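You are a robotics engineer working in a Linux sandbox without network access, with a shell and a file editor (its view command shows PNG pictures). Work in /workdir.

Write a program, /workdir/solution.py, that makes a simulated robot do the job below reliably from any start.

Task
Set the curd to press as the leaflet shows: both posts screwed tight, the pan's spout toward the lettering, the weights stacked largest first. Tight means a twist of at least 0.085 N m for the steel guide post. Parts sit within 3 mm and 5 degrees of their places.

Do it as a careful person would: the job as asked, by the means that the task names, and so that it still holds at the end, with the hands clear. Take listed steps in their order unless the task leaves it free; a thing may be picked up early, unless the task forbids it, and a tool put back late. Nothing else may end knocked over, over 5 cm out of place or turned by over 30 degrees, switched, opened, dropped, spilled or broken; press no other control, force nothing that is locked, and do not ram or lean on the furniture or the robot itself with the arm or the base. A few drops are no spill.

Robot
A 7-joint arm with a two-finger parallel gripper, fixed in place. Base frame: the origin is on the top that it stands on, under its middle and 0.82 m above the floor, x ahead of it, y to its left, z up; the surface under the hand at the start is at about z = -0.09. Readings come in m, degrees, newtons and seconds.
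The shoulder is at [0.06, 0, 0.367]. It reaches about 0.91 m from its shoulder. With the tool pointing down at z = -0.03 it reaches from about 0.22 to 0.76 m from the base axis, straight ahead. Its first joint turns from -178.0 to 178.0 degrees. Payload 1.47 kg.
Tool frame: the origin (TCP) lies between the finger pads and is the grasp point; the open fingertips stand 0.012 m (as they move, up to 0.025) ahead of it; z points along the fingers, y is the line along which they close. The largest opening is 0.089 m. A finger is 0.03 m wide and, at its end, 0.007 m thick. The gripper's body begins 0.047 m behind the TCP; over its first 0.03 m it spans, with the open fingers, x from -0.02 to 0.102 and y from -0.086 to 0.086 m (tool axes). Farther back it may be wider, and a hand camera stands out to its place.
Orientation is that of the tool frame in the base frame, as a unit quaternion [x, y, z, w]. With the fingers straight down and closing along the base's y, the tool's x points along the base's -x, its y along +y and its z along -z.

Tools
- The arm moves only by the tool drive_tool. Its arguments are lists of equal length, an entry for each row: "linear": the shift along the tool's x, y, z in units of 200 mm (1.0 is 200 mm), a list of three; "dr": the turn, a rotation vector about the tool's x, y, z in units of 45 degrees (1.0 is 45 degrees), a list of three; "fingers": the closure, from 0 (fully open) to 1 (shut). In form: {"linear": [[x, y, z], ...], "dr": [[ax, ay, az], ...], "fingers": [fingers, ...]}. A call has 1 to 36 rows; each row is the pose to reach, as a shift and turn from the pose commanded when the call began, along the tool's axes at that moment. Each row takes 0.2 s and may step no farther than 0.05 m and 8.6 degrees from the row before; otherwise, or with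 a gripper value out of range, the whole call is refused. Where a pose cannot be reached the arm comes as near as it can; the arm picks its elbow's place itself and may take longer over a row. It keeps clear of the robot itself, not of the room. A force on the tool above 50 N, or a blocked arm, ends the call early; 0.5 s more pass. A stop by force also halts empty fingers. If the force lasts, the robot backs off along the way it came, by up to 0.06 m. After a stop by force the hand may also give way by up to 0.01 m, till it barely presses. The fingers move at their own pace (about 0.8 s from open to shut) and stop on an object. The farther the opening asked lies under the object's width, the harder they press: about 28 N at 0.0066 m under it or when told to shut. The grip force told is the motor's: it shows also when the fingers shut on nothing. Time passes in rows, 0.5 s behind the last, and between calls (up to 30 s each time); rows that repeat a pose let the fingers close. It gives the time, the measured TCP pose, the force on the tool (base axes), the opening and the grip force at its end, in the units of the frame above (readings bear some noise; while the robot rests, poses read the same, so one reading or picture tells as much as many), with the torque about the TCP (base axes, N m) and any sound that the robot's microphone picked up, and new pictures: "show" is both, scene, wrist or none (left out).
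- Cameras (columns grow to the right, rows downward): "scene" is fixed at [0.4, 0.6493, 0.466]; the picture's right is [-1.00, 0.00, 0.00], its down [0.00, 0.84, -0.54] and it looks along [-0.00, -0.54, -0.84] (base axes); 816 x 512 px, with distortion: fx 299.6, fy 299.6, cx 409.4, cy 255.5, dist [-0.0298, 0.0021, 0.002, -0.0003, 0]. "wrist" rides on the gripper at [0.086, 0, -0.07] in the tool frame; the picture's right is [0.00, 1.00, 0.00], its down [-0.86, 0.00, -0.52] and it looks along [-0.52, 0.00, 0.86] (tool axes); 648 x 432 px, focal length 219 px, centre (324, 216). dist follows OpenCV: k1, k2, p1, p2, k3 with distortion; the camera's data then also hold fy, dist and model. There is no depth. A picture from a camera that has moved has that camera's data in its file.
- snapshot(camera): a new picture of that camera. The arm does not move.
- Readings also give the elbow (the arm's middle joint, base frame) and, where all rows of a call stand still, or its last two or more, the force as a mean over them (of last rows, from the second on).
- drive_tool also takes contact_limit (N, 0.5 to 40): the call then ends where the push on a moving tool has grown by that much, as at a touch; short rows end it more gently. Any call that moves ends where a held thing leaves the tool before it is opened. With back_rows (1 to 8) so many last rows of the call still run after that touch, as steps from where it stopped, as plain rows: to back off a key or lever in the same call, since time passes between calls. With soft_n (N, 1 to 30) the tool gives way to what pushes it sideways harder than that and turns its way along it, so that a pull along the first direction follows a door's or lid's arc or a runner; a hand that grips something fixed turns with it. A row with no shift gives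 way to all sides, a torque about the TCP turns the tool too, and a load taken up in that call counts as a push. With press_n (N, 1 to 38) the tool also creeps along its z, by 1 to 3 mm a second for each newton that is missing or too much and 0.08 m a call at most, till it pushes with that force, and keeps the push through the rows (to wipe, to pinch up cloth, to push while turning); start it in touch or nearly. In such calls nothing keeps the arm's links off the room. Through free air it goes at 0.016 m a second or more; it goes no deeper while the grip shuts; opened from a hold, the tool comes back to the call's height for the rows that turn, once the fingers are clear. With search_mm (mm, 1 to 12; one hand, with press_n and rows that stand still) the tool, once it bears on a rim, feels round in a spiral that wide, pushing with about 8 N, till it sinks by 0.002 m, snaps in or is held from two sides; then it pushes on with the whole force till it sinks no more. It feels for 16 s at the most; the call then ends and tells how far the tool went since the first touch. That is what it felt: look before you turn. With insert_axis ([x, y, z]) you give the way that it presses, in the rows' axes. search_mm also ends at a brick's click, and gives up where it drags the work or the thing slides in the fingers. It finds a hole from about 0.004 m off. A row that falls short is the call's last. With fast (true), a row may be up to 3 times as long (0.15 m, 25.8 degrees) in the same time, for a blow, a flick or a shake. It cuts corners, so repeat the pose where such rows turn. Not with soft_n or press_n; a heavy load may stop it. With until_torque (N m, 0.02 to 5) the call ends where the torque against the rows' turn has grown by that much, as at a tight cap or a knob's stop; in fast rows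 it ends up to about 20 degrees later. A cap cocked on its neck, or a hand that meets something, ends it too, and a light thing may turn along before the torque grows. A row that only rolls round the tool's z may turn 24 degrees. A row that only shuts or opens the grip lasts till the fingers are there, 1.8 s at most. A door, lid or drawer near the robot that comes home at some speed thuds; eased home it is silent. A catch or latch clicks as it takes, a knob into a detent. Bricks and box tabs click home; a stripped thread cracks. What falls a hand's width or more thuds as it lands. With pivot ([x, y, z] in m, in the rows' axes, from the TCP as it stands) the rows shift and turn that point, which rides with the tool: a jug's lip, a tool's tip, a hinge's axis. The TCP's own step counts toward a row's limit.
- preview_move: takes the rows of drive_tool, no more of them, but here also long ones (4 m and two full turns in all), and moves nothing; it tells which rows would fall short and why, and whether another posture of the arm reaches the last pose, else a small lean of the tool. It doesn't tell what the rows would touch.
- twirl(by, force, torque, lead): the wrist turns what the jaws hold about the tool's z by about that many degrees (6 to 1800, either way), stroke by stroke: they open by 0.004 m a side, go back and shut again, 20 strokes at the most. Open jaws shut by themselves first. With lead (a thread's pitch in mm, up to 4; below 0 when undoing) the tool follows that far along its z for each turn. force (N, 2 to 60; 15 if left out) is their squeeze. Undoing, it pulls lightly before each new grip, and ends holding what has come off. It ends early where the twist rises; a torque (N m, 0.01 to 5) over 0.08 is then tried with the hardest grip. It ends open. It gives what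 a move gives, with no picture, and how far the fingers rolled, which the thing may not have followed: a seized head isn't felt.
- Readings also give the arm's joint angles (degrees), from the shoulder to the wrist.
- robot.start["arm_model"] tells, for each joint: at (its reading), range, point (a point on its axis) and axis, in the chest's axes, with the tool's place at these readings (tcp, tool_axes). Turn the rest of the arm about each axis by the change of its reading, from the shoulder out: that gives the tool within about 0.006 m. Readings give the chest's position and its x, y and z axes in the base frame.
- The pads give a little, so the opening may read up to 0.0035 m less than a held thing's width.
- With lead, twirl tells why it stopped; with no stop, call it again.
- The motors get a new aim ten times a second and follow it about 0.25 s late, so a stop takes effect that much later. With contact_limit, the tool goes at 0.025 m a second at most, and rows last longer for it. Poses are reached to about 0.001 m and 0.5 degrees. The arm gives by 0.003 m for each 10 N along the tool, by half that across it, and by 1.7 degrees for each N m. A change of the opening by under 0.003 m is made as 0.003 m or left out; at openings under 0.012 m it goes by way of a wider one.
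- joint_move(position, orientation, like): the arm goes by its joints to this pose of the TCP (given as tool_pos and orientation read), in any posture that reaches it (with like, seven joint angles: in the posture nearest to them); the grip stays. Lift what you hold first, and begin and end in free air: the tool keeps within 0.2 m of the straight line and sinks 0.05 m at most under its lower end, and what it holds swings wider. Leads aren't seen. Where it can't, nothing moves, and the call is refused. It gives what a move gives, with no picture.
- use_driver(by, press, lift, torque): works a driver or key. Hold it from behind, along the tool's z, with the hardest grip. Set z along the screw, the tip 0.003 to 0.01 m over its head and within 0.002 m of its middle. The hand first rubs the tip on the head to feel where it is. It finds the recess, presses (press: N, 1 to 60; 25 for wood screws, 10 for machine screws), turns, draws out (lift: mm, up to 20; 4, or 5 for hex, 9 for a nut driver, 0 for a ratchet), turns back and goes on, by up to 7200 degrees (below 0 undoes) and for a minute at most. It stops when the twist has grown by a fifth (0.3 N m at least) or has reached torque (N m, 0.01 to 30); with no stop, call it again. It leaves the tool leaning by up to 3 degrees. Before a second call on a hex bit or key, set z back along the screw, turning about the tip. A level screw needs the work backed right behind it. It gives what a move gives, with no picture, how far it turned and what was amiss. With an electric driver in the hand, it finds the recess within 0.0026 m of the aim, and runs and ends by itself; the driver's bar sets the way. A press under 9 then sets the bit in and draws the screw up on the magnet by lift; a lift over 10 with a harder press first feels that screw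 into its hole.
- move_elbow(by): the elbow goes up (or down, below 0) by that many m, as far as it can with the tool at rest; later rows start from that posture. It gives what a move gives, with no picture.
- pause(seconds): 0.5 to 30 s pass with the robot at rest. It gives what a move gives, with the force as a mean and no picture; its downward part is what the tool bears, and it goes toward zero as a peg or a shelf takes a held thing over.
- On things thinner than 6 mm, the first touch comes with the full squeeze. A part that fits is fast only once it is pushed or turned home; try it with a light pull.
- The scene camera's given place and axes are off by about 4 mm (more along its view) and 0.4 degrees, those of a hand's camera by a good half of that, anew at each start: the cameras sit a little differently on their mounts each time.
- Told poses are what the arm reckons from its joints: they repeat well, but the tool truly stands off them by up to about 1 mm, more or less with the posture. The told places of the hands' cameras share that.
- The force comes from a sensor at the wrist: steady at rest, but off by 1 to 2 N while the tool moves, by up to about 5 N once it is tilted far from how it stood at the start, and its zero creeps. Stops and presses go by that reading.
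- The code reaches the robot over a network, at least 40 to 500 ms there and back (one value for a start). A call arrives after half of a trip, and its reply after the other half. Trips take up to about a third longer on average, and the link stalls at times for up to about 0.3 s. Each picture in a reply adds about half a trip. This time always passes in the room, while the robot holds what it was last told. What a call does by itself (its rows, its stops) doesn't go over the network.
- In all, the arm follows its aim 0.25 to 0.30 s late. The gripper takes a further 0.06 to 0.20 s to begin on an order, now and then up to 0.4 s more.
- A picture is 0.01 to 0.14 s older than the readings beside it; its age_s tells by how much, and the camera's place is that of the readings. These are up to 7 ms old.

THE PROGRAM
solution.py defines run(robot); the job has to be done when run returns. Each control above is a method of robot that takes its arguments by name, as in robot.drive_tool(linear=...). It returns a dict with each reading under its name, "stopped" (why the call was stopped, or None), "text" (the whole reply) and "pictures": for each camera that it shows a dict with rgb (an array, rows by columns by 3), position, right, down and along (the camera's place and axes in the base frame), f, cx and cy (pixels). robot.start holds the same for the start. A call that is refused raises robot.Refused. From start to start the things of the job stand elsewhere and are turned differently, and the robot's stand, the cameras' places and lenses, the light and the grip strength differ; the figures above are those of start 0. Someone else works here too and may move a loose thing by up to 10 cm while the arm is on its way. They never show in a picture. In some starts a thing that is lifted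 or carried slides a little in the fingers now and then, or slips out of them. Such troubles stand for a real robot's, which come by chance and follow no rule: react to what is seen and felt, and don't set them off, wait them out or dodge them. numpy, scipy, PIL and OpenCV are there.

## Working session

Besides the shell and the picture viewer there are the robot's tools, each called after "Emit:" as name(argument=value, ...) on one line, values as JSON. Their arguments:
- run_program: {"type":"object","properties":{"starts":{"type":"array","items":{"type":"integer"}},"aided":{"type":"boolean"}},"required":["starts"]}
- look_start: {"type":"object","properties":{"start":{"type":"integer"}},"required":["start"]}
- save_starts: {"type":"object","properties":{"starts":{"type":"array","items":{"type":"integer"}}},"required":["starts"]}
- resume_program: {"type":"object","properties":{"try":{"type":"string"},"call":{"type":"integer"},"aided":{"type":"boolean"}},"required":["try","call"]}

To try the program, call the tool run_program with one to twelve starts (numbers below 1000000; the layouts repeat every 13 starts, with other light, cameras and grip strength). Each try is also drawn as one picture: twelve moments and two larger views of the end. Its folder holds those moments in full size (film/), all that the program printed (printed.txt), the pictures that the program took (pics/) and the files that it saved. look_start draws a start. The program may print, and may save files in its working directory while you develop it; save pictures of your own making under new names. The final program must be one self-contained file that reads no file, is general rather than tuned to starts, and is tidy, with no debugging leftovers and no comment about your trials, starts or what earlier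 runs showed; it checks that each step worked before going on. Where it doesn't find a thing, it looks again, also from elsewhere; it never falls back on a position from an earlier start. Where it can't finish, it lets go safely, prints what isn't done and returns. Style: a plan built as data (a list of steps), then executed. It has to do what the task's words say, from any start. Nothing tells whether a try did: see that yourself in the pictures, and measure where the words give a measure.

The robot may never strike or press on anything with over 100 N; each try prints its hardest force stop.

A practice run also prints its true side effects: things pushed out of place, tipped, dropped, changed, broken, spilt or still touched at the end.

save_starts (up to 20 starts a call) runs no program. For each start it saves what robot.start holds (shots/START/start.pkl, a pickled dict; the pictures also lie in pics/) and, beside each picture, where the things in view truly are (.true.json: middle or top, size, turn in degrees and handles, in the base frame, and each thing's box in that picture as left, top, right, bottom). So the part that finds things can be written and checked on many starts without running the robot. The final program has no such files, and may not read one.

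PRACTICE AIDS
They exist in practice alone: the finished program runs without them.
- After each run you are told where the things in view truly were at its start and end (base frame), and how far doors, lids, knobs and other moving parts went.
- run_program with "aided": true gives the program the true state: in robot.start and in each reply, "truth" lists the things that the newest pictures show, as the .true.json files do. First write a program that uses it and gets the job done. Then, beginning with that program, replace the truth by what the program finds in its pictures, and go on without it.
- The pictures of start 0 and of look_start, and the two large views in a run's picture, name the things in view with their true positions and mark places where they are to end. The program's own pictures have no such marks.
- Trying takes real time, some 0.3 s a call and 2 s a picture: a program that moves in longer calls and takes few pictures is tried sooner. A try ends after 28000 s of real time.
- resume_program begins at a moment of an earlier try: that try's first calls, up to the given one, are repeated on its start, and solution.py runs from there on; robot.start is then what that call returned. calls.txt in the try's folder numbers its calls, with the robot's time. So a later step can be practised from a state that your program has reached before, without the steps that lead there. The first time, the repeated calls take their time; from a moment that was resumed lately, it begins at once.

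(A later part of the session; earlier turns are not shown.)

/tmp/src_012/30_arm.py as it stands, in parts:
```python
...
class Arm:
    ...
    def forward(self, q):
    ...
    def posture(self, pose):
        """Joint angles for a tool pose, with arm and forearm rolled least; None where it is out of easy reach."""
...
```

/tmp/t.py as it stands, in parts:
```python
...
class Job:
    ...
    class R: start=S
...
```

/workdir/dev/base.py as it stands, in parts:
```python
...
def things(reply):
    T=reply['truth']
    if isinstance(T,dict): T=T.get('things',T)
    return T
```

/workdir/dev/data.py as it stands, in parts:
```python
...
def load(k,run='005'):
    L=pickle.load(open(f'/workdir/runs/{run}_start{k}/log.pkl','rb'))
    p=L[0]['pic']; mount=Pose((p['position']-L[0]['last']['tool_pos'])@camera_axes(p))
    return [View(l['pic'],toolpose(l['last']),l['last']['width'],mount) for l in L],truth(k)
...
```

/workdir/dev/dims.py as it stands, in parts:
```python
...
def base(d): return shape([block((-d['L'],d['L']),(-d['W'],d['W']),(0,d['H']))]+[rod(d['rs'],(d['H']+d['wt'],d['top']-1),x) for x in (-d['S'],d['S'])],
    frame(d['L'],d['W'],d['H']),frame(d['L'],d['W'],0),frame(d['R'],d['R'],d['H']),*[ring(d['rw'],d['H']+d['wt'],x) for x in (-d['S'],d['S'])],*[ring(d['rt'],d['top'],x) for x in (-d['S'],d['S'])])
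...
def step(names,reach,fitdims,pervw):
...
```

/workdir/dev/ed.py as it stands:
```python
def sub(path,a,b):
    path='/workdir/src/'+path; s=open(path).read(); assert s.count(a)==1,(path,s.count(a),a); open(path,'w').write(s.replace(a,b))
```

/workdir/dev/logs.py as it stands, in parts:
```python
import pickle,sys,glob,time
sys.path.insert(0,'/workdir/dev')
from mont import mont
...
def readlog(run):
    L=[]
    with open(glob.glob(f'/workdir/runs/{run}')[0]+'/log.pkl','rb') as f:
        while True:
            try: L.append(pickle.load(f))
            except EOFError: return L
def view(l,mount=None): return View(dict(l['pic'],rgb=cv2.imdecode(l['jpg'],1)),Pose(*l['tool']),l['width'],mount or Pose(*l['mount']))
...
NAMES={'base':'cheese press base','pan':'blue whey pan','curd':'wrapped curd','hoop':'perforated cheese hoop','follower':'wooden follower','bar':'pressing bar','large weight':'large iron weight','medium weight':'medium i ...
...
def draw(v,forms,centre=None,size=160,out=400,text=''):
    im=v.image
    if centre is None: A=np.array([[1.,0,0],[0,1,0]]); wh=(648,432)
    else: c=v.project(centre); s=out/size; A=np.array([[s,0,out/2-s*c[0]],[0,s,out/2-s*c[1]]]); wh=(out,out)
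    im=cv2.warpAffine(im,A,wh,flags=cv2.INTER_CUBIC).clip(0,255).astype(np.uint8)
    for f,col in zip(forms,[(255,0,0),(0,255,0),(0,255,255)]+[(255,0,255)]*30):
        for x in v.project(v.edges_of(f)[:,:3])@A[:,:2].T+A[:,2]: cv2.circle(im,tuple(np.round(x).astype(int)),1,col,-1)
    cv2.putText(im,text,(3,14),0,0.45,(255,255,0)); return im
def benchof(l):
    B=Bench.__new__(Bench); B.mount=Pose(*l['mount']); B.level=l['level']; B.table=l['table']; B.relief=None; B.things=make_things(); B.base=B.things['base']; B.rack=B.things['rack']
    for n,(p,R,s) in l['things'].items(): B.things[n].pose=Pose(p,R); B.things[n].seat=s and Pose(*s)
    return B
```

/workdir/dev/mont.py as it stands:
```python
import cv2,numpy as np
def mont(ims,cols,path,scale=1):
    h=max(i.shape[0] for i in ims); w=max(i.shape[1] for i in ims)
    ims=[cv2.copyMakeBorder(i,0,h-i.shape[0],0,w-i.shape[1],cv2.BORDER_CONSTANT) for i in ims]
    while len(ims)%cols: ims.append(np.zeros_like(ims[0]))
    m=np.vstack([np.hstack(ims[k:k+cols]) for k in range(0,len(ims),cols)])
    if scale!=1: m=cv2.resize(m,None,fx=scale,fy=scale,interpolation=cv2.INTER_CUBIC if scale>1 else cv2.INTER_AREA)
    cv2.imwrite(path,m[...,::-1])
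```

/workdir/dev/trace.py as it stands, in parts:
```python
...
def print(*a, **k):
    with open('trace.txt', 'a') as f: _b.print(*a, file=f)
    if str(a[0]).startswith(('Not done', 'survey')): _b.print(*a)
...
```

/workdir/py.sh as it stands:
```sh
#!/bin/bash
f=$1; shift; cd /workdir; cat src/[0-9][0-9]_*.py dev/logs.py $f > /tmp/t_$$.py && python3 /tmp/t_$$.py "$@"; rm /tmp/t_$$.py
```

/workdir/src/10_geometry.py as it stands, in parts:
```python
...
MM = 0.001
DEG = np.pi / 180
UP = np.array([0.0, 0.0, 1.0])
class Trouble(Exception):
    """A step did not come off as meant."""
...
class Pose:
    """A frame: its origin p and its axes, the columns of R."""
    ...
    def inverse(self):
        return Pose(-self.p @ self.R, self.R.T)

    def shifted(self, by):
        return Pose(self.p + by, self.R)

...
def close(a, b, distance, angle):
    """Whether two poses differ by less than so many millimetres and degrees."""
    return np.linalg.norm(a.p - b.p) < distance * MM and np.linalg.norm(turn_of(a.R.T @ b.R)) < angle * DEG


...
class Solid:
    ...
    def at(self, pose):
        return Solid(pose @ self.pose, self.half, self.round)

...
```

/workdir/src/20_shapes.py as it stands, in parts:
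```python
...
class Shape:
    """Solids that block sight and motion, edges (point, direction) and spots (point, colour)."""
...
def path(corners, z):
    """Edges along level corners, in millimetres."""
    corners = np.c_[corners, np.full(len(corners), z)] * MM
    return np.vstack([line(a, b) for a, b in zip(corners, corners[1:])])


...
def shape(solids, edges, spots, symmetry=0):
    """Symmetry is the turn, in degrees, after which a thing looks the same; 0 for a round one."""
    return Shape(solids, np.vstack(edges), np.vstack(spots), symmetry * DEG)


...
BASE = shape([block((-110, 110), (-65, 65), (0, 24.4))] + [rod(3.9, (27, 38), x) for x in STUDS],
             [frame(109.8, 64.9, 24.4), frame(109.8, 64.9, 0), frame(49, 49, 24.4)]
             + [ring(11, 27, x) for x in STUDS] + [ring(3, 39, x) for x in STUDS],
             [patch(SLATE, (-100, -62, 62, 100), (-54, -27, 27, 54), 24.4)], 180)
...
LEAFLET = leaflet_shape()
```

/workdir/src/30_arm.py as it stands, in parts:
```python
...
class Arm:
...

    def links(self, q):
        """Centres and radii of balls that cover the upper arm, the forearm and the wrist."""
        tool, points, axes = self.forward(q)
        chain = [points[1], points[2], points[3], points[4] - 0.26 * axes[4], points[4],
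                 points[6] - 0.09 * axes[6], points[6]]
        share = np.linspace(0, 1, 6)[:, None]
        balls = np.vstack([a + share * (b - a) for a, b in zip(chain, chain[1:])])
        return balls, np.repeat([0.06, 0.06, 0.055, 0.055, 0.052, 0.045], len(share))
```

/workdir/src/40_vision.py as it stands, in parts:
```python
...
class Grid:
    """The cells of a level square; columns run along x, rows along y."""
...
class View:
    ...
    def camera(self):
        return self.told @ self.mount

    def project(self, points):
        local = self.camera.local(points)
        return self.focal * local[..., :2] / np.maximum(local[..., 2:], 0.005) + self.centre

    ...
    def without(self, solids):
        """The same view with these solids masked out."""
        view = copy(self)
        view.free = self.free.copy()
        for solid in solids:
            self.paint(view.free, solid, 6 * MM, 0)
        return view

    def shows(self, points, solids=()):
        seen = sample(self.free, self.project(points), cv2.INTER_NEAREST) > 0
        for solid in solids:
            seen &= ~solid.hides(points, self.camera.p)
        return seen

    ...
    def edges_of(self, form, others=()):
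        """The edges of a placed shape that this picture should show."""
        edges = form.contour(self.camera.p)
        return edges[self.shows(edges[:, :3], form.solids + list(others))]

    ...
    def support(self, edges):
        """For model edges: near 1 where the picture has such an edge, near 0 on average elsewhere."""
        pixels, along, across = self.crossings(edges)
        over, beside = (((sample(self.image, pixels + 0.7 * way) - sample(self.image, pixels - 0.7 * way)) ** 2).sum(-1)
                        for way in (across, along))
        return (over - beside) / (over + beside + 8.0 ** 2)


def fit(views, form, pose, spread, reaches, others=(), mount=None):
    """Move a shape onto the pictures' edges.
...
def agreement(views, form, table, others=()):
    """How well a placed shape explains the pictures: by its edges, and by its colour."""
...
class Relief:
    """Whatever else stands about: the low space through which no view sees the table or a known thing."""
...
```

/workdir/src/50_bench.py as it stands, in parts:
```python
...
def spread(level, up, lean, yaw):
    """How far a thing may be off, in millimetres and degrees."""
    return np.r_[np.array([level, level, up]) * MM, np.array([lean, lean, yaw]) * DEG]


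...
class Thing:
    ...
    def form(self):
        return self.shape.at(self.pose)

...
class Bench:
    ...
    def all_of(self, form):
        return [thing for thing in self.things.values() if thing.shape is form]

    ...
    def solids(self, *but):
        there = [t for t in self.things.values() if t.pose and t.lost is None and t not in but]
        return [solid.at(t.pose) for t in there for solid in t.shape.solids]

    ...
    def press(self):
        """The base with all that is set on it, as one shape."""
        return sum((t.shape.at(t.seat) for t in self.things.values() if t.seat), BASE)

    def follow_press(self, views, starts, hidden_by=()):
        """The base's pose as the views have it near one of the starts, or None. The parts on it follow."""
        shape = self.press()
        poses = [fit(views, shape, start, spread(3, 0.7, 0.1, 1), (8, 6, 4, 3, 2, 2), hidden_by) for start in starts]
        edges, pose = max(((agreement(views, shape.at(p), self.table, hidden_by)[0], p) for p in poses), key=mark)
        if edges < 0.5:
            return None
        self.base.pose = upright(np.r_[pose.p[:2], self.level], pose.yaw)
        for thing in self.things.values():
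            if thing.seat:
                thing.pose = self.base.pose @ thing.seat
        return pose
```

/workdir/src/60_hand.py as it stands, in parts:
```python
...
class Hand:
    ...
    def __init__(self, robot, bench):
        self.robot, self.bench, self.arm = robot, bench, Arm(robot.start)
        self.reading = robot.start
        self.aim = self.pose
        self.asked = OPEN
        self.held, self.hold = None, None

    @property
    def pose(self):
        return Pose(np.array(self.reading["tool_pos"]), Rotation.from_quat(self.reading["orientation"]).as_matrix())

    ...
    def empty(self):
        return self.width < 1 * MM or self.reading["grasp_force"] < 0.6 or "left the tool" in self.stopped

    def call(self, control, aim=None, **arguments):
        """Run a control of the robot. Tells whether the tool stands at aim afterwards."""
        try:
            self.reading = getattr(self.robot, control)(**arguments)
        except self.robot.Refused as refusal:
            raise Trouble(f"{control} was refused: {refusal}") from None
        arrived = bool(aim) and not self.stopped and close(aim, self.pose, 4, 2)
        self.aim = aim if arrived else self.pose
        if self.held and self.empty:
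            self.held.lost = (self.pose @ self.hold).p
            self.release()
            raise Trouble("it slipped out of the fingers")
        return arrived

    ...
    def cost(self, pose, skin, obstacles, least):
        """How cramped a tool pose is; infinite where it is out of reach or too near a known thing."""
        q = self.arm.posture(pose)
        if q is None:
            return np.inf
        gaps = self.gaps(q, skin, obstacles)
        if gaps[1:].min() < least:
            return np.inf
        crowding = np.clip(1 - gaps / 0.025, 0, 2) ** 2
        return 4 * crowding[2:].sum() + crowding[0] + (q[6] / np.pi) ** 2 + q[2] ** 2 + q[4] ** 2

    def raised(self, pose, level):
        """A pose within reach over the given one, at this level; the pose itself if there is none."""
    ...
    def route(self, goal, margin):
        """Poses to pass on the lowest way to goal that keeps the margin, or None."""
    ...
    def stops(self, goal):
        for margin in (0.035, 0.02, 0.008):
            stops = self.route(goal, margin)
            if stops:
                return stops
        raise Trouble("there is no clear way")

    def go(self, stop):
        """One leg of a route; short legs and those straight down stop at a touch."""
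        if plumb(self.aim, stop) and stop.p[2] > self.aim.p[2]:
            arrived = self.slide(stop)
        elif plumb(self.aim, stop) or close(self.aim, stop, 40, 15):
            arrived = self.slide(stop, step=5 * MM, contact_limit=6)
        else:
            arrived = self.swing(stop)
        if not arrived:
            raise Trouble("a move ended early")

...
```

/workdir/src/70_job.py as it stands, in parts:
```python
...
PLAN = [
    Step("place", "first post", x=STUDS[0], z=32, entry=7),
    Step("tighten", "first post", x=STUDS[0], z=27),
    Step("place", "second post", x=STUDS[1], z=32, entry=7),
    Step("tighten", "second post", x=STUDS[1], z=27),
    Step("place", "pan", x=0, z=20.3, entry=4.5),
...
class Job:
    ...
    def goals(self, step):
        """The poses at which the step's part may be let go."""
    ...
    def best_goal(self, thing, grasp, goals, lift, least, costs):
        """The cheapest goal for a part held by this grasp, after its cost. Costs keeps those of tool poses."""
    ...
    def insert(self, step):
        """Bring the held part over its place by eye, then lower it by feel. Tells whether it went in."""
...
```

```bash
cd /workdir && grep -n -A2 "left the tool" runs/015_start34/trace.txt | cut -c1-200 | head -14; grep -l "left the tool" runs/*/trace.txt; grep -n "left the tool" runs/015_start34/calls.txt | head -5; head -3 runs/015_start34/calls.txt | cut -c1-300;  cat > /tmp/d2.py <<'EOF'
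L=readlog('015_start35'); ims=[]
for i in (40,41,43):
    l=L[i]; B=benchof(l); v=view(l); th=B.things['pan']; held=th.shape.at(v.tool@Pose(*l['hold']))
    sh=B.press(); p=fit([v],sh,B.base.pose,spread(3,0.7,0.1,1),(8,6,4,3,2,2),held.solids)
    e=v.edges_of(sh.at(p),held.solids); print(i,len(e),agreement([v],sh.at(p),B.table,held.solids),(p.p-B.base.pose.p)/MM)
    im=v.image.clip(0,255).astype(np.uint8).copy(); im=cv2.resize(im,None,fx=2,fy=2); ims.append(im.copy())
    for x,s in zip(v.project(e[:,:3]),v.support(e)): cv2.circle(im,tuple(np.round(2*x+0.5).astype(int)),2,(0,255,0) if s>0.4 else (255,0,0),-1)
    if i==40: cv2.imwrite('/tmp/d2.png',np.vstack([ims[0][:700],im[:700]])[...,::-1])
EOF
./py.sh /tmp/d2.py
```

```text
198:    417.5 drive place/take p [627.4 253.4 -55.1] miss [-0.1 -0.3  0.1] F [-0.4, 0.0, 1.1] w 46.4 g 4.7 NOT OK stopped in row 3: the held thing left the tool; the commanded pose is   
199-    419.1 drive place/take p [627.6 253.5 -55.1] miss [0.2 0.1 0. ] F [0.5, 0.4, -0.4] w 72.4 g 0.1   
200-place curd: the fingers did not close on it
--
212:    437.5 drive place/take p [627.3 254.  -55.5] miss [-0.5  0.2  0.2] F [0.5, 0.4, -0.3] w 46.4 g 4.0 NOT OK stopped in row 3: the held thing left the tool; the commanded pose is   
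213-    439.1 drive place/take p [627.3 254.  -55.5] miss [0. 0. 0.] F [0.5, 0.5, -0.2] w 72.4 g 0.0   
214-place curd: the fingers did not close on it
--
226:    457.9 drive place/take p [628.4 253.5 -55.9] miss [ 0.2 -0.4 -0.2] F [0.4, 0.5, -0.4] w 46.0 g 2.5 NOT OK stopped in row 3: the held thing left the tool; the commanded pose is   
227-    459.5 drive place/take p [628.4 253.5 -55.9] miss [0. 0. 0.] F [0.5, 0.4, -0.4] w 72.1 g 0.0   
228-place curd: the fingers did not close on it
runs/012_start19/trace.txt
runs/012_start20/trace.txt
runs/012_start21/trace.txt
runs/015_start34/trace.txt
1 2.0 s drive_tool
2 5.6 s joint_move
3 5.7 s snapshot
40 232 (np.float64(0.4697376924120293), np.float64(0.0)) [0.22 0.1  0.03]
41 16 (np.float64(0.34153524148234055), np.float64(0.0)) [-0.47 -0.64 -0.  ]
43 633 (np.float64(0.7740174084595617), np.float64(0.8691660354734392)) [-0.33  0.33  0.15]
```

View /tmp/d2.png

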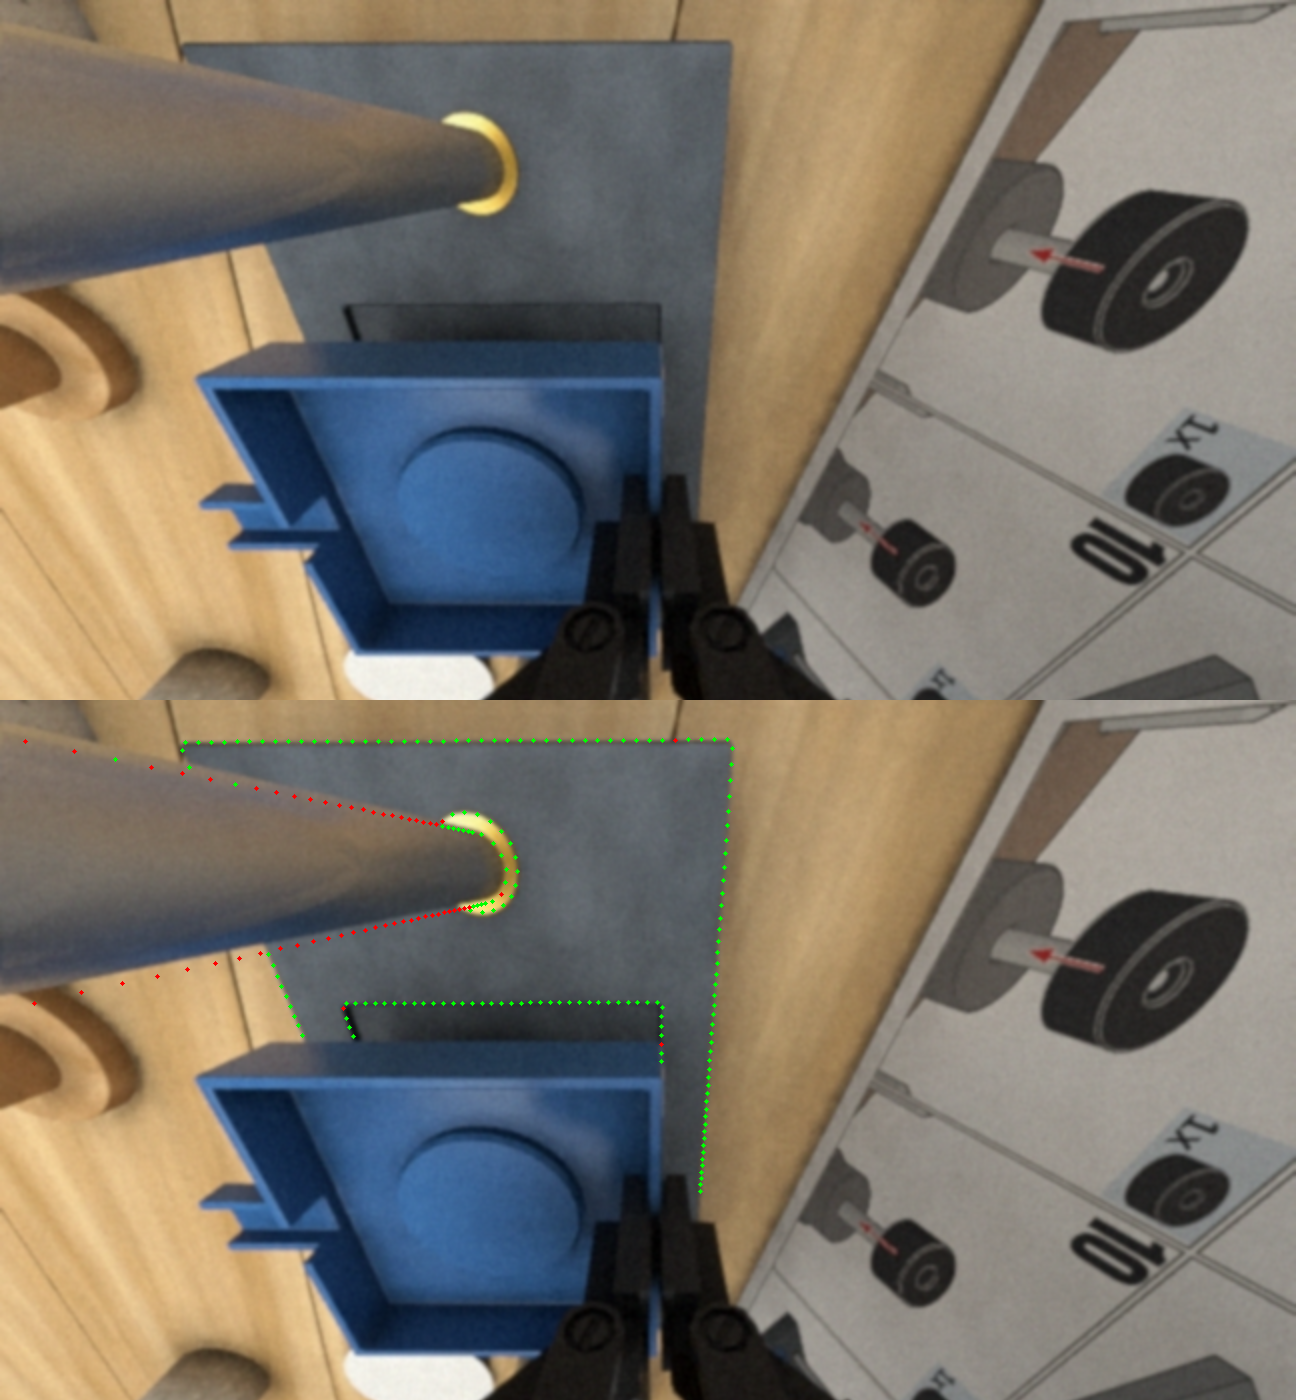

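```bash
cd /workdir && for d in runs/013_* runs/015_*; do grep -E "INJECT|TROUBLE in drive|TROUBLE in joint_move insert|SLID" $d/trace.txt | awk -v d=$(basename $d) '/INJECT/{skip=1;next} {if(skip&&/TROUBLE/){skip=0;next} print d, $0}' | sed 's/ \[[0-9.]*s\]$//; s/  */ /g' | cut -c1-140 | head -5; done; grep -h "left the tool" runs/012_start{19,20,21}/trace.txt | sed 's/  */ /g' | cut -c1-150; grep -B3 -h "TROUBLE" runs/013_*/trace.txt | grep -v "^--" | sed 's/ \[[0-9.]*s\]$//; s/  */ /g' | cut -c1-130 | head -40
```

```text
013_start21 in_fingers: pan 0.85 hold [-0.6 46.5 41. ] [-0.4 -0. ] err [ 0.4 -0. 0. ] lean 0.5/1 yaw -0.3 SLID
013_start21 TROUBLE in drive_tool place/take: it slipped out of the fingers
013_start21 in_fingers: curd 0.67 hold [-0.8 -0.2 36.8] [-0.3 -0.1] err [-1.5 -0.4 0.3] lean 0.1/0 SLID
013_start21 TROUBLE in drive_tool place/take: it slipped out of the fingers
013_start21 in_fingers: small weight 0.81 hold [-11. -0.2 33.1] [30.8 -0. ] err [-2.4 0.7 -3.1] lean 3.6/1 SLID
013_start22 in_fingers: follower 0.76 hold [-2. 0.3 50.3] [ 6.3 -0.3] err [0.1 0.5 2.8] lean 1.2/0 SLID
013_start23 TROUBLE in drive_tool insert/carry: it slipped out of the fingers
013_start25 in_fingers: pan 0.84 hold [-3.8 46.8 46.9] [37.3 0. ] err [-0.7 -0.1 -1. ] lean 18.6/19 yaw 0.3 SLID
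013_start25 TROUBLE in drive_tool insert/carry: it slipped out of the fingers
013_start25 in_fingers: large weight 0.84 hold [-0.3 0.8 46.2] [-1.6 -0.1] err [-1. -0.5 -1.2] lean 0.7/0 SLID
013_start26 in_fingers: curd 0.69 hold [-0.5 -0.3 39.6] [-0.8 -0.1] err [ 0. -0.3 0.9] lean 1.0/1 SLID
013_start26 in_fingers: bar 0.82 hold [ 2.3 -0.1 95.1] [-1.7 0. ] err [-0.2 0.4 1.5] lean 1.4/1 yaw -0.3 SLID
013_start26 TROUBLE in drive_tool place/take: it slipped out of the fingers
013_start26 in_fingers: large weight 0.73 hold [-0.7 -0.3 48.9] [1. 0.] err [-1.2 1.1 -0.7] lean 1.2/1 SLID
013_start27 in_fingers: small weight 0.62 hold [-1. -0.5 30.6] [ 2.4 -0.1] err [-1. 0.1 -0.8] lean 2.5/0 SLID
013_start28 TROUBLE in joint_move insert/carry: it slipped out of the fingers
015_start29 in_fingers: first post 0.79 hold [ 33.4 0.1 111.6] [-26.3 -0.1] err [ 0.1 -4.1 1.9] lean 72.4/70 SLID
015_start29 in_fingers: first post 0.66 hold [ 25.5 1.3 123.6] [-20.7 -0.4] err [-2.6 -0.2 -4.1] lean 6.1/5 SLID
015_start29 in_fingers: pan 0.83 hold [ -0.5 -46.6 41.4] [ 0.1 -0. ] err [ 0.1 0.2 -1.3] lean 0.3/1 yaw 0.3 SLID
015_start29 TROUBLE in drive_tool place/take: it slipped out of the fingers
015_start29 TROUBLE in drive_tool insert/carry: it slipped out of the fingers
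015_start32 in_fingers: first post 0.65 hold [-11.9 0.2 142.7] [ 4.3 -0.4] err [-2.7 1.7 -2.6] lean 0.4/0 SLID
015_start34 in_fingers: large weight 0.81 hold [ 3.6 0.4 41.1] [-8.8 0. ] err [ 0.2 -0.6 -0.2] lean 0.9/0 SLID
015_start34 in_fingers: small weight 0.72 hold [-10.3 0.2 32.2] [34.7 -0.1] err [-1.8 -0.2 -1. ] lean 9.0/180 SLID
015_start34 in_fingers: small weight 0.77 hold [-15.6 0.3 28.7] [47.1 -0.6] err [-4. 0.2 -2. ] lean 18.4/174 SLID
015_start35 in_fingers: pan 0.78 hold [ -1. -46.2 43.7] [ 0.5 -0. ] err [-1.1 0.7 -0.2] lean 0.6/2 yaw 0.4 SLID
015_start35 in_fingers: pan 0.55 hold [ -4.6 -45.8 60.6] [ 2.6 -1.4] err [-4.2 2.5 -7.5] lean 2.6/9 yaw -0.3 SLID
015_start35 in_fingers: pan 0.47 hold [-10.6 -45.1 60. ] [ 8. -1.7] err [ -8.3 -1.3 -11.7] lean 5.5/4 yaw -0.9 SLID
015_start35 TROUBLE in drive_tool insert/align: it slipped out of the fingers
015_start35 in_fingers: curd 0.56 hold [-4.8 -0.2 35.9] [8.4 0.4] err [-0.5 0.1 0.4] lean 0.3/0 SLID
 427.7 drive perform/insert p [ 598.6 -374.5 164.1] miss [ -0.3 -0. -88.9] F [0.3, 0.0, 0.4] w 44.8 g 0.0 NOT OK stopped in row 7: the held thing left
 keys {'heard': 'thud', 'stopped in row 7': 'the held thing left the tool; the commanded pose is now the measured one'}
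curd: the move ended early: stopped in row 7: the held thing left the tool; the commanded pose is now the measured one
 635.4 drive take/grip p [225.9 602.4 -14.7] miss [-0.5 -0.1 0.6] F [-0.2, 0.3, -0.1] w 27.2 g 2.1 NOT OK stopped in row 8: the held thing left the to
 keys {'stopped in row 8': 'the held thing left the tool; the commanded pose is now the measured one'}
 534.1 drive take/grip p [ 444. -316. 46.] miss [ 0.1 -0.5 0.1] F [0.4, 0.2, 0.2] w 0.0 g 22.5 NOT OK stopped in row 8: the held thing left the tool; 
 keys {'stopped in row 8': 'the held thing left the tool; the commanded pose is now the measured one'}
 707.2 joint perform/insert p [ 609.6 -103.6 221.9] miss [ 54.9 -34.2 10.5] F [-0.2, 2.7, 0.0] w 0.8 g 2.2 NOT OK the held thing left the tool; the co
small weight: the move ended early: the held thing left the tool; the commanded pose is now the measured one
 428.5 drive take/reach_for p [628.5 254. -53.1] miss [-0.3 -0.3 -0.2] F [0.2, 0.2, 0.4] w 72.4 g 0.0 
 431.0 drive place/take p [629.1 254.1 -52.4] miss [ 0.3 -0.2 0.5] F [-0.3, 0.1, 3.1] w 45.9 g 2.4 
 434.4 drive place/take p [628.3 253.9 -24.4] miss [-0.4 -0.2 -0.4] F [0.3, 0.2, 0.0] w 62.9 g 0.0 
 TROUBLE in drive_tool place/take: it slipped out of the fingers
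 789.1 drive take/reach_for p [ 747.1 -363.7 -57.2] miss [0.5 0. 0.5] F [0.2, 0.1, 0.3] w 62.1 g 0.1 
 790.8 drive place/take p [ 747. -363.6 -57.4] miss [0.4 0.1 0.3] F [-0.1, 0.3, 0.4] w 42.1 g 28.3 
 795.2 drive place/take p [ 746.6 -363.5 -16.3] miss [0. 0.1 0.1] F [-0.2, 0.6, 0.0] w 54.3 g 0.0 
 TROUBLE in drive_tool place/take: it slipped out of the fingers
 view 36
 in_fingers: pan 0.83 hold [ 0.3 -46.4 32.9] [ 0.2 -0.1] err [-0.5 0.5 -0.5] lean 0.1/0 yaw 0.5
 365.5 drive insert/carry p [655.2 170.6 136.5] miss [ 0.2 -0.2 0.1] F [0.3, 0.1, 0.8] w 14.7 g 0.0 
 TROUBLE in drive_tool insert/carry: it slipped out of the fingers
 view 60
 in_fingers: hoop 0.86 hold [-0.4 0.8 64.6] [ 0.1 -0.1] err [-0.5 -0.1 -0.1] lean 0.1/0
 568.7 drive insert/carry p [ 237.3 -209.3 184.2] miss [ 0.1 0. -0.1] F [-0.1, -0.3, -0.2] w 72.8 g 0.0 
 TROUBLE in drive_tool insert/carry: it slipped out of the fingers
 612.2 drive take/reach_for p [296.4 433.8 -48.3] miss [ 0.4 -0. 0.5] F [0.1, -0.2, -0.4] w 78.8 g 0.2 
 613.8 drive place/take p [296.4 434. -48.3] miss [0.4 0.2 0.5] F [0.1, -0.1, 0.1] w 55.9 g 28.0 
 617.5 drive place/take p [296.3 434.4 -25. ] miss [0. 0. 0.] F [-0.3, 0.1, -0.4] w 69.7 g 0.0 
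 TROUBLE in drive_tool place/take: it slipped out of the fingers
 view 17
 in_fingers: first post 0.76 hold [ 0.8 -0.1 141.8] [-0.4 0. ] err [-0.5 -1.5 -0.8] lean 0.3/0
 103.9 drive insert/carry p [573.8 204.4 130.4] miss [-2.6 3.7 0.5] F [0.5, -0.1, 0.1] w 28.1 g 0.1 NOT OK short 
 TROUBLE in joint_move insert/carry: it slipped out of the fingers
```

```bash
cd /workdir && cat > /tmp/d3.py <<'EOF'
for run,name,t0,t1 in (('015_start29','first post',90,230),('015_start30','hoop',555,700),('015_start31','first post',100,420),('015_start32','hoop',610,760),('015_start36','first post',90,200),('015_start35','follower',1500,2100),('015_start29','bar',700,1300)):
    L=readlog(run); last=None; out=[]
    for l in L:
        if not t0<l['time']<t1: continue
        c=[t for t in l['truth'] if t['name']==NAMES[name] and t['tilt']>20]
        if c and (last is None or (c[0]['centre']!=last[0] and l['time']-last[1]>5)):
            out.append('%.0f:(%d,%d,%d)t%d'%(l['time'],*(np.array(c[0]['centre'])*1000),c[0]['tilt'])); last=c[0]['centre'],l['time']
    print(run,name,' '.join(out[:22]))
EOF
./py.sh /tmp/d3.py; for s in 29 35; do grep -E "SLID|TROUBLE|NOT DONE|seek|MISSING|seated: .* False|lower: False|^place|NONE|INJECT|best_grasp" runs/015_start$s/trace.txt | sed 's/ \[[0-9.]*s\]$//; s/  */ /g' | cut -c1-140 | awk -v s=$s '(s==29&&/best_grasp: bar/)||(s==35&&/best_grasp: follower/){f=1} f' | head -16; echo; done
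```

```text
015_start29 first post 100:(488,-17,-82)t90
015_start30 hoop 565:(737,452,-59)t90
015_start31 first post 110:(207,263,-82)t90
015_start32 hoop 619:(291,-36,31)t90 657:(292,-36,86)t90
015_start36 first post 94:(471,410,-82)t90
015_start35 follower 1502:(690,606,-70)t107
015_start29 bar 1050:(589,-382,-53)t91
 best_grasp: bar r 0.629 tilt 0 at [ 0. 0. 89.9] yaw 40
INJECT drop of bar from 221 mm at 0.09 m/s
 TROUBLE in drive_tool insert/carry: it slipped out of the fingers
place bar: it slipped out of the fingers
 attempt: place bar try 1 NOT DONE t=1046
 seek: bar 4 views 0.58 at [ 537.8 -381. -53.1] leeway 6 err [-1.2 0.8 -1.1] lean 88.9/91 yaw 179.7
 best_grasp: bar r 0.611 NONE
 best_grasp: bar r 0.611 NONE
place bar: there is no way to grasp it
 attempt: place bar try 2 NOT DONE t=1082
 seek: bar 4 views 0.62 at [ 538.2 -381.2 -52.5] leeway 0 err [-0.8 0.5 -0.5] lean 88.8/91 yaw 179.5
 best_grasp: bar r 0.612 NONE
 best_grasp: bar r 0.612 NONE
place bar: there is no way to grasp it
 attempt: place bar try 3 NOT DONE t=1111
 seek: bar 4 views 0.62 at [ 538.4 -381.3 -51.9] leeway 0 err [-0.6 0.6 0.1] lean 88.8/91 yaw 179.7

 best_grasp: follower r 0.712 tilt 5 at [-0.9 -0.5 54.8] yaw -2
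 search: follower MISSING
 TROUBLE in drive_tool insert/carry: it slipped out of the fingers
place follower: it slipped out of the fingers
 attempt: place follower try 1 NOT DONE t=1328
 seek: follower 4 views 0.19 at [679.3 591.6 -89.5] leeway 0 err [-10.7 -14.4 8.2] lean 0.0/107
 seek: follower 8 views 0.18 at [128.6 418.3 -75.2] leeway 3 err [-561.5 -188. 22.5] lean 0.6/107
 seek: follower 12 views 0.15 at [129.9 418.3 -67.7] leeway 3 err [-560. -187.7 30. ] lean 0.2/107
place follower: it was not found again
 attempt: place follower try 2 NOT DONE t=1431
 seek: follower 4 views 0.16 at [680.5 595.1 -89.5] leeway 0 err [ -9.5 -10.9 8.2] lean 0.0/107
 seek: follower 8 views 0.20 at [128.4 418.6 -75.1] leeway 3 err [-561.8 -187.6 22.6] lean 0.7/107
 seek: follower 12 views 0.19 at [129.2 418.7 -73.4] leeway 3 err [-560.9 -187.3 24.3] lean 0.2/107
place follower: it was not found again
 attempt: place follower try 3 NOT DONE t=1538
 seek: follower 4 views 0.20 at [681.3 593. -89.5] leeway 0 err [ -8.7 -13. 8.2] lean 0.0/107
```

```bash
cd /workdir && cat > /tmp/d4.py <<'EOF'
ims=[]
for run,name,t0 in (('015_start36','first post',110),('015_start29','bar',1075),('015_start32','hoop',640),('015_start31','first post',300),('015_start35','follower',1340),('015_start30','hoop',580)):
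    L=readlog(run)
    c=[l for l in L if l['time']>t0 and 'overview' in l['where']][:4]
    T=[t for l in c for t in l['truth'] if t['name']==NAMES[name] and t['tilt']>20][0]; p=np.array(T['centre'])
    def good(l):
        v=view(l); return v.shows(p[None]).all()*1/np.linalg.norm(v.camera.p-p)
    l=max(c,key=good); v=view(l); B=benchof(l)
    ims.append(draw(v,[],p,size=230,out=430,text=run+' '+name))
cv2.imwrite('/tmp/d4.png',np.vstack([np.hstack(ims[:3]),np.hstack(ims[3:])])[...,::-1])
EOF
./py.sh /tmp/d4.py
```

```text
Traceback (most recent call last):
  File "/tmp/t_5702.py", line 1667, in <module>
    T=[t for l in c for t in l['truth'] if t['name']==NAMES[name] and t['tilt']>20][0]; p=np.array(T['centre'])
      ~~~~~~~~~~~~~~~~~~~~~~~~~~~~~~~~~~~~~~~~~~~~~~~~~~~~~~~~~~~~~~~~~~~~~~~~~~~~~^^^
IndexError: list index out of range
```

View /tmp/d4.png

```text
The path /tmp/d4.png does not exist. Please provide a valid path.
```

```bash
cd /workdir && sed -i "s/('015_start32','hoop',640)/('015_start32','hoop',612)/; s/T=\[t for l in c for/T=[t for l in L if l['time']>t0 for/" /tmp/d4.py && ./py.sh /tmp/d4.py
```

```text
(no output)
```

View /tmp/d4.png

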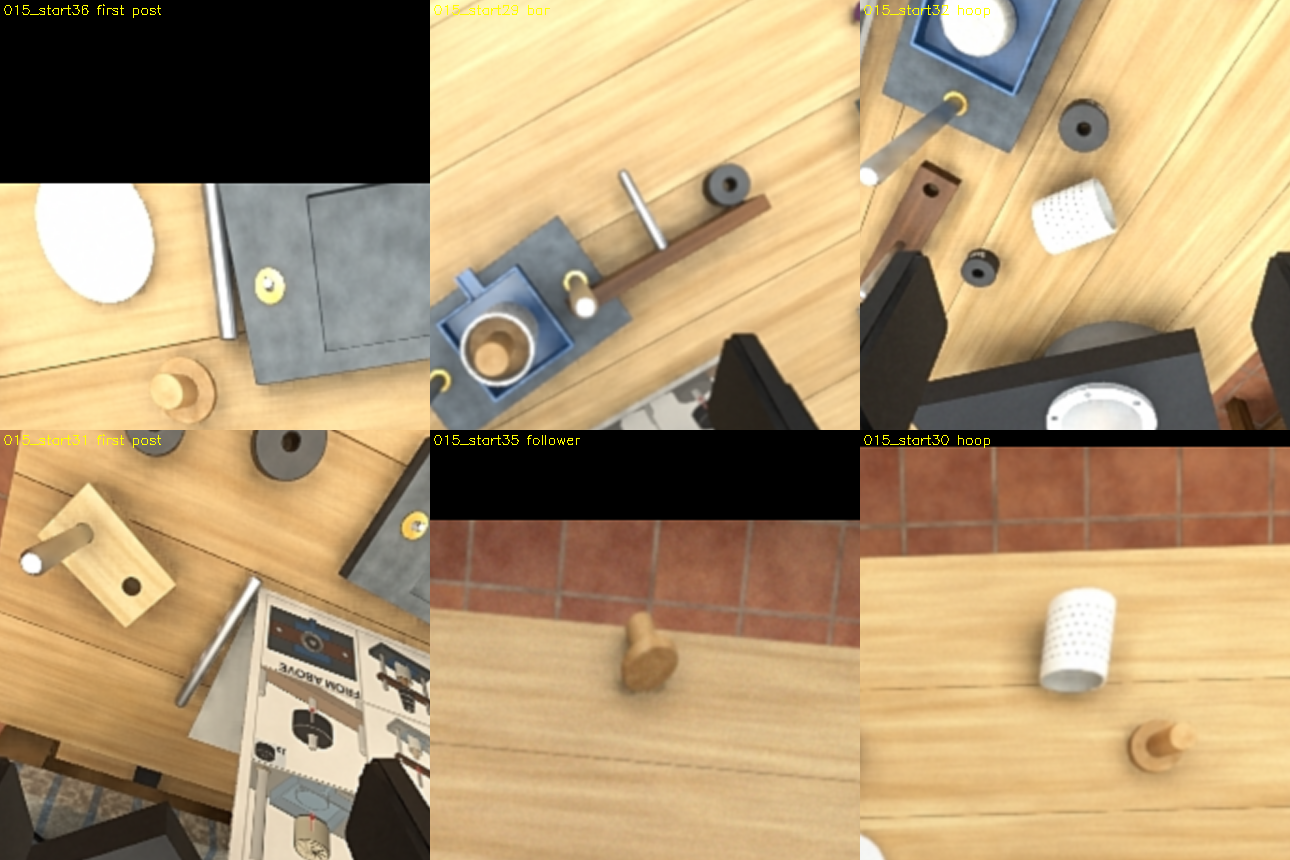

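```bash
cd /workdir && awk '/seek: hoop/{f=1} f{print; n++} n>34{exit}' runs/015_start32/trace.txt | sed 's/ \[[0-9.]*s\]$//; s/  */ /g; s/miss \[[^]]*\]//' | cut -c1-150; cat dev/truthbench.py | head -30
```

```text
 seek: hoop 4 views 0.64 at [284.4 -0.7 30. ] leeway 0 err [-1.3 0.7 -1. ] lean 90.0/90
 best_grasp: hoop r 0.224 tilt 54 at [ 0. 6.2 61.5] yaw -81
 638.8 drive take/reach_for p [638.5 41.4 329.7]  F [1.0, -0.3, -0.1] w 82.1 g 0.1 
 640.9 joint take/reach_for p [293.2 -61.7 151.2]  F [1.3, 0.2, -0.2] w 82.1 g 0.0 
 642.9 drive take/reach_for p [293.5 -61.4 126.4]  F [1.3, -0.2, -0.2] w 82.1 g 0.1 
 view 68
 search: hoop 0.71 err [-0.1 0.7 -0.7] lean 90.0/90
 647.4 drive take/reach_for p [294.8 -60.8 76.5]  F [1.2, -0.1, 0.0] w 82.1 g 0.0 
 view 69
 search: hoop 0.63 err [-0.1 0.5 -0.7] lean 90.0/90
 651.5 drive take/reach_for p [294.9 -61.3 36.7]  F [1.3, -0.1, -0.1] w 82.1 g 0.1 
 653.5 drive place/take p [294.8 -61.1 36.7]  F [1.1, 0.1, 0.5] w 60.5 g 28.6 
 656.9 drive place/take p [295.1 -61.4 92.5]  F [1.1, 0.0, -0.4] w 60.5 g 27.8 
 view 70
 in_fingers: hoop 0.80 hold [-45.3 0. 41. ] [46.5 -0.1] err [-0.7 0.1 -0.2] lean 89.9/90
 route: NONE margin 0.008
place hoop: there is no clear way
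 670.5 drive attempt/back_off p [295.2 -61.5 142.9]  F [1.4, 0.1, -0.4] w 60.5 g 27.8 
 attempt: place hoop try 2 NOT DONE t=670
 route: NONE margin 0.008
place hoop: there is no clear way
 681.9 drive attempt/back_off p [294.8 -61.2 192.4]  F [1.3, -0.3, -0.6] w 60.5 g 27.6 
 attempt: place hoop try 3 NOT DONE t=682
 route: NONE margin 0.008
place hoop: there is no clear way
 692.1 drive attempt/back_off p [294.7 -61.3 242.8]  F [1.1, -0.2, -0.8] w 60.5 g 27.4 
 attempt: place hoop try 4 NOT DONE t=692
 route: NONE margin 0.008
place hoop: there is no clear way
 701.9 drive attempt/back_off p [294.8 -61.1 292.8]  F [1.3, -0.1, -0.5] w 60.5 g 28.0 
 attempt: place hoop try 5 NOT DONE t=702
 route: NONE margin 0.008
place hoop: there is no clear way
 711.1 drive attempt/back_off p [294.6 -61. 342.8]  F [1.5, -0.1, -0.7] w 60.5 g 27.8 
 attempt: place hoop try 6 NOT DONE t=711
import pickle
class TB:
    def __init__(s,start):
        s.T={}
        for t in start['truth']:
            if 'size' in t: s.T[t['name']+('2' if t['name'] in s.T else '')]=t
        s.level=s.T['cheese press base']['foot_top_z'][0]; s.mount=Pose(np.zeros(3))
        s.obst=[Solid(Pose(np.array([0,0,s.level-0.5])),np.array([2,2,0.5]))]
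        for n,t in s.T.items():
            P=upright(t['centre'],t['yaw']*DEG)
            if n.startswith('leaflet'): s.obst.append(Solid(Pose(P.place([0,-0.023,0]),P.R@turn([-29*DEG,0,0])),np.array([0.21,0.002,0.152])))
            else: s.obst.append(Solid(P,np.array(t['size'])/2))
    def solids(s,*a): return s.obst
```

```bash
cd /workdir && ls shots && cat >> dev/logs.py <<'EOF'
class _Robot:
    start=pickle.load(open('/workdir/shots/0/start.pkl','rb'))
def jobof(L,i,relief=True):
    """A Job as it stood at view i (no robot)."""
    l=L[i]; J=Job(_Robot); B=benchof(l); J.bench=J.hand.bench=B; J.things=B.things; J.base=B.base; H=J.hand
    P=Pose(*l['tool']); q=J.arm.posture(P)
    H.reading=dict(tool_pos=P.p,orientation=Rotation.from_matrix(P.R).as_quat(),width=l['width'],stopped=None,grasp_force=20,**{'joint angles':np.degrees(q) if q is not None else None}); H.aim=P
    if l['held']: H.held=B.things[l['held']]; H.hold=Pose(*l['hold'])
    for n,p in l.get('lost',{}).items(): B.things[n].lost=p
    if relief:
        k=[j for j,m in enumerate(L) if 'reach_for' in m['where']][0]; B0=benchof(L[k])
        V=[view(m,B.mount) for m in L[:k] if 'study' not in m['where'] and 'close' not in m['where'] and 'find_base' not in m['where']]
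        B.relief=Relief(V,Grid(B0.base.pose.p,0.7,6*MM),B.level,B.table,B0.solids(*B0.all_of(LEAFLET)))
        B.first_views=[v.without(s for t in B0.things.values() if t.grip for s in t.form.solids) for v in V]
    return J
EOF
cat > /tmp/d5.py <<'EOF'
L=readlog('015_start32'); J=jobof(L,70); H=J.hand; th=H.held; step=PLAN[6]
print('q',H.reading['joint angles'])
c,goal=J.best_goal(th,H.hold.inverse(),J.goals(step),step.lift,0.5*MM,{})
G=(goal@H.hold.inverse()).shifted(step.lift*UP); print(c,G.p,G.R[:,2],np.degrees(J.arm.posture(G)))
for level in np.arange(0.1,0.52,0.05):
    a,b=H.raised(H.pose,level),H.raised(G,level); qa,qb=J.arm.posture(a),J.arm.posture(b)
    tcp=np.array([J.arm.forward(q)[0].p for q in np.linspace(qa,qb,20)])
    print('%.2f'%level,np.degrees(qa).round(),np.degrees(qb).round(),'sink %.3f'%(tcp[:,2].min()-min(a.p[2],b.p[2])),'off %.3f'%np.linalg.norm(tcp-np.linspace(a.p,b.p,20),axis=1).max())
print(H.route(G,0.008))
EOF
./py.sh /tmp/d5.py
```

```text
0
1
10
11
12
13
14
15
16
17
18
19
2
20
21
22
23
24
25
3
4
5
6
7
8
9
q [-40.11  10.88   6.67 153.86  34.77  46.74  17.03]
5.47771010406797 [ 0.49 -0.03  0.16] [ 0.56  0.58 -0.59] [-103.2    59.35   70.17  153.42  -11.81    0.66  -81.  ]
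0.10 [-39.   9.   5. 154.  34.  48.  18.] [-103.   59.   70.  153.  -12.    1.  -81.] sink -0.075 off 0.140
0.15 [-34.  -2.  -1. 155.  30.  57.  23.] [-103.   59.   70.  153.  -12.    1.  -81.] sink -0.120 off 0.163
0.20 [-32. -11.  -4. 154.  26.  67.  29.] [ -3.   5.  -0. 134.  -0.  41. -50.] sink -0.010 off 0.038
0.25 [-31. -18.  -6. 151.  23.  76.  34.] [ -3.  -1.  -0. 131.  -0.  49. -50.] sink -0.009 off 0.037
0.30 [-31. -23.  -6. 146.  22.  84.  38.] [ -13.  -12.   -9.  147.   73.   49. -122.] sink -0.000 off 0.025
0.35 [-32. -27.  -6. 140.  22.  93.  41.] [  -4.  -19.  -17.  145.   64.   49. -111.] sink -0.001 off 0.024
0.40 [-32. -28.  -6. 134.  22. 100.  44.] [  9. -26. -28. 143.  52.  47. -98.] sink -0.003 off 0.020
0.45 [-32. -28.  -7. 126.  22. 108.  47.] [ 29. -37. -42. 140.  31.  43. -78.] sink -0.005 off 0.013
0.50 [-32. -26.  -7. 116.  23. 115.  50.] [ 26. -37. -38. 133.  30.  49. -73.] sink -0.007 off 0.014
None
```

```bash
cd /workdir && cp -r src /tmp/src_015
python3 - <<'EOF'
import sys; sys.path.insert(0,'/workdir/dev')
from ed import sub
# A
sub('60_hand.py','''        return self.width < 1 * MM or self.reading["grasp_force"] < 0.6 or "left the tool" in self.stopped
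''','''        return self.width < 1 * MM or self.reading["grasp_force"] < 0.6
''')
sub('60_hand.py','''            self.reading = getattr(self.robot, control)(**arguments)
''','''            self.reading = getattr(self.robot, control)(**arguments)
            if "left the tool" in self.stopped:
                self.reading = self.robot.pause(seconds=1)
''')
# D
sub('60_hand.py','''        self.held, self.hold = None, None
''','''        self.held, self.hold = None, None
        self.shunned = []
''')
sub('60_hand.py','''        return 4 * crowding[2:].sum() + crowding[0] + (q[6] / np.pi) ** 2 + q[2] ** 2 + q[4] ** 2
''','''        failures = sum(close(pose, Pose(np.r_[bad.p[:2], pose.p[2]], bad.R), 30, 25) for bad in self.shunned)
        return 4 * crowding[2:].sum() + crowding[0] + q ** 2 @ (0, 0, 3, 0, 1, 0, 0.1) + 10 * failures

    def shun(self, pose, why):
        """Note that a tool pose gave trouble, so that another is chosen the next time."""
        self.shunned.append(pose)
        return Trouble(why)
''')
sub('60_hand.py','''        raise Trouble("there is no clear way")''','''        raise self.shun(goal, "there is no clear way")''')
sub('60_hand.py','''            raise Trouble("a move ended early")''','''            raise self.shun(stop, "a move ended early")''')
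sub('30_arm.py','''    def links(self, q):''','''    def can_rise(self, pose, by):
        """Whether the tool can go straight up from a pose, with little roll of arm and forearm."""
        low, high = self.posture(pose), self.posture(pose.shifted(by * UP))
        return low is not None and high is not None and np.abs(high - low)[[2, 4]].max() < 25 * DEG

    def links(self, q):''')
# B
sub('50_bench.py','''        edges, pose = max(((agreement(views, shape.at(p), self.table, hidden_by)[0], p) for p in poses), key=mark)
''','''        bare = Shape(shape.solids, BASE.edges, BASE.spots)
        edges, pose = max(((agreement(views, form.at(p), self.table, hidden_by)[0], p)
                           for p in poses for form in (shape, bare)), key=mark)
''')
EOF
grep -n "def contour" -A12 src/20_shapes.py | head -5
```

```text
67:    def contour(self, eye):
68-        """The edges, and the outlines of the round solids as seen from eye."""
69-        rows = [self.edges]
70-        for s in self.solids:
71-            x, y, _ = s.pose.local(eye)
```

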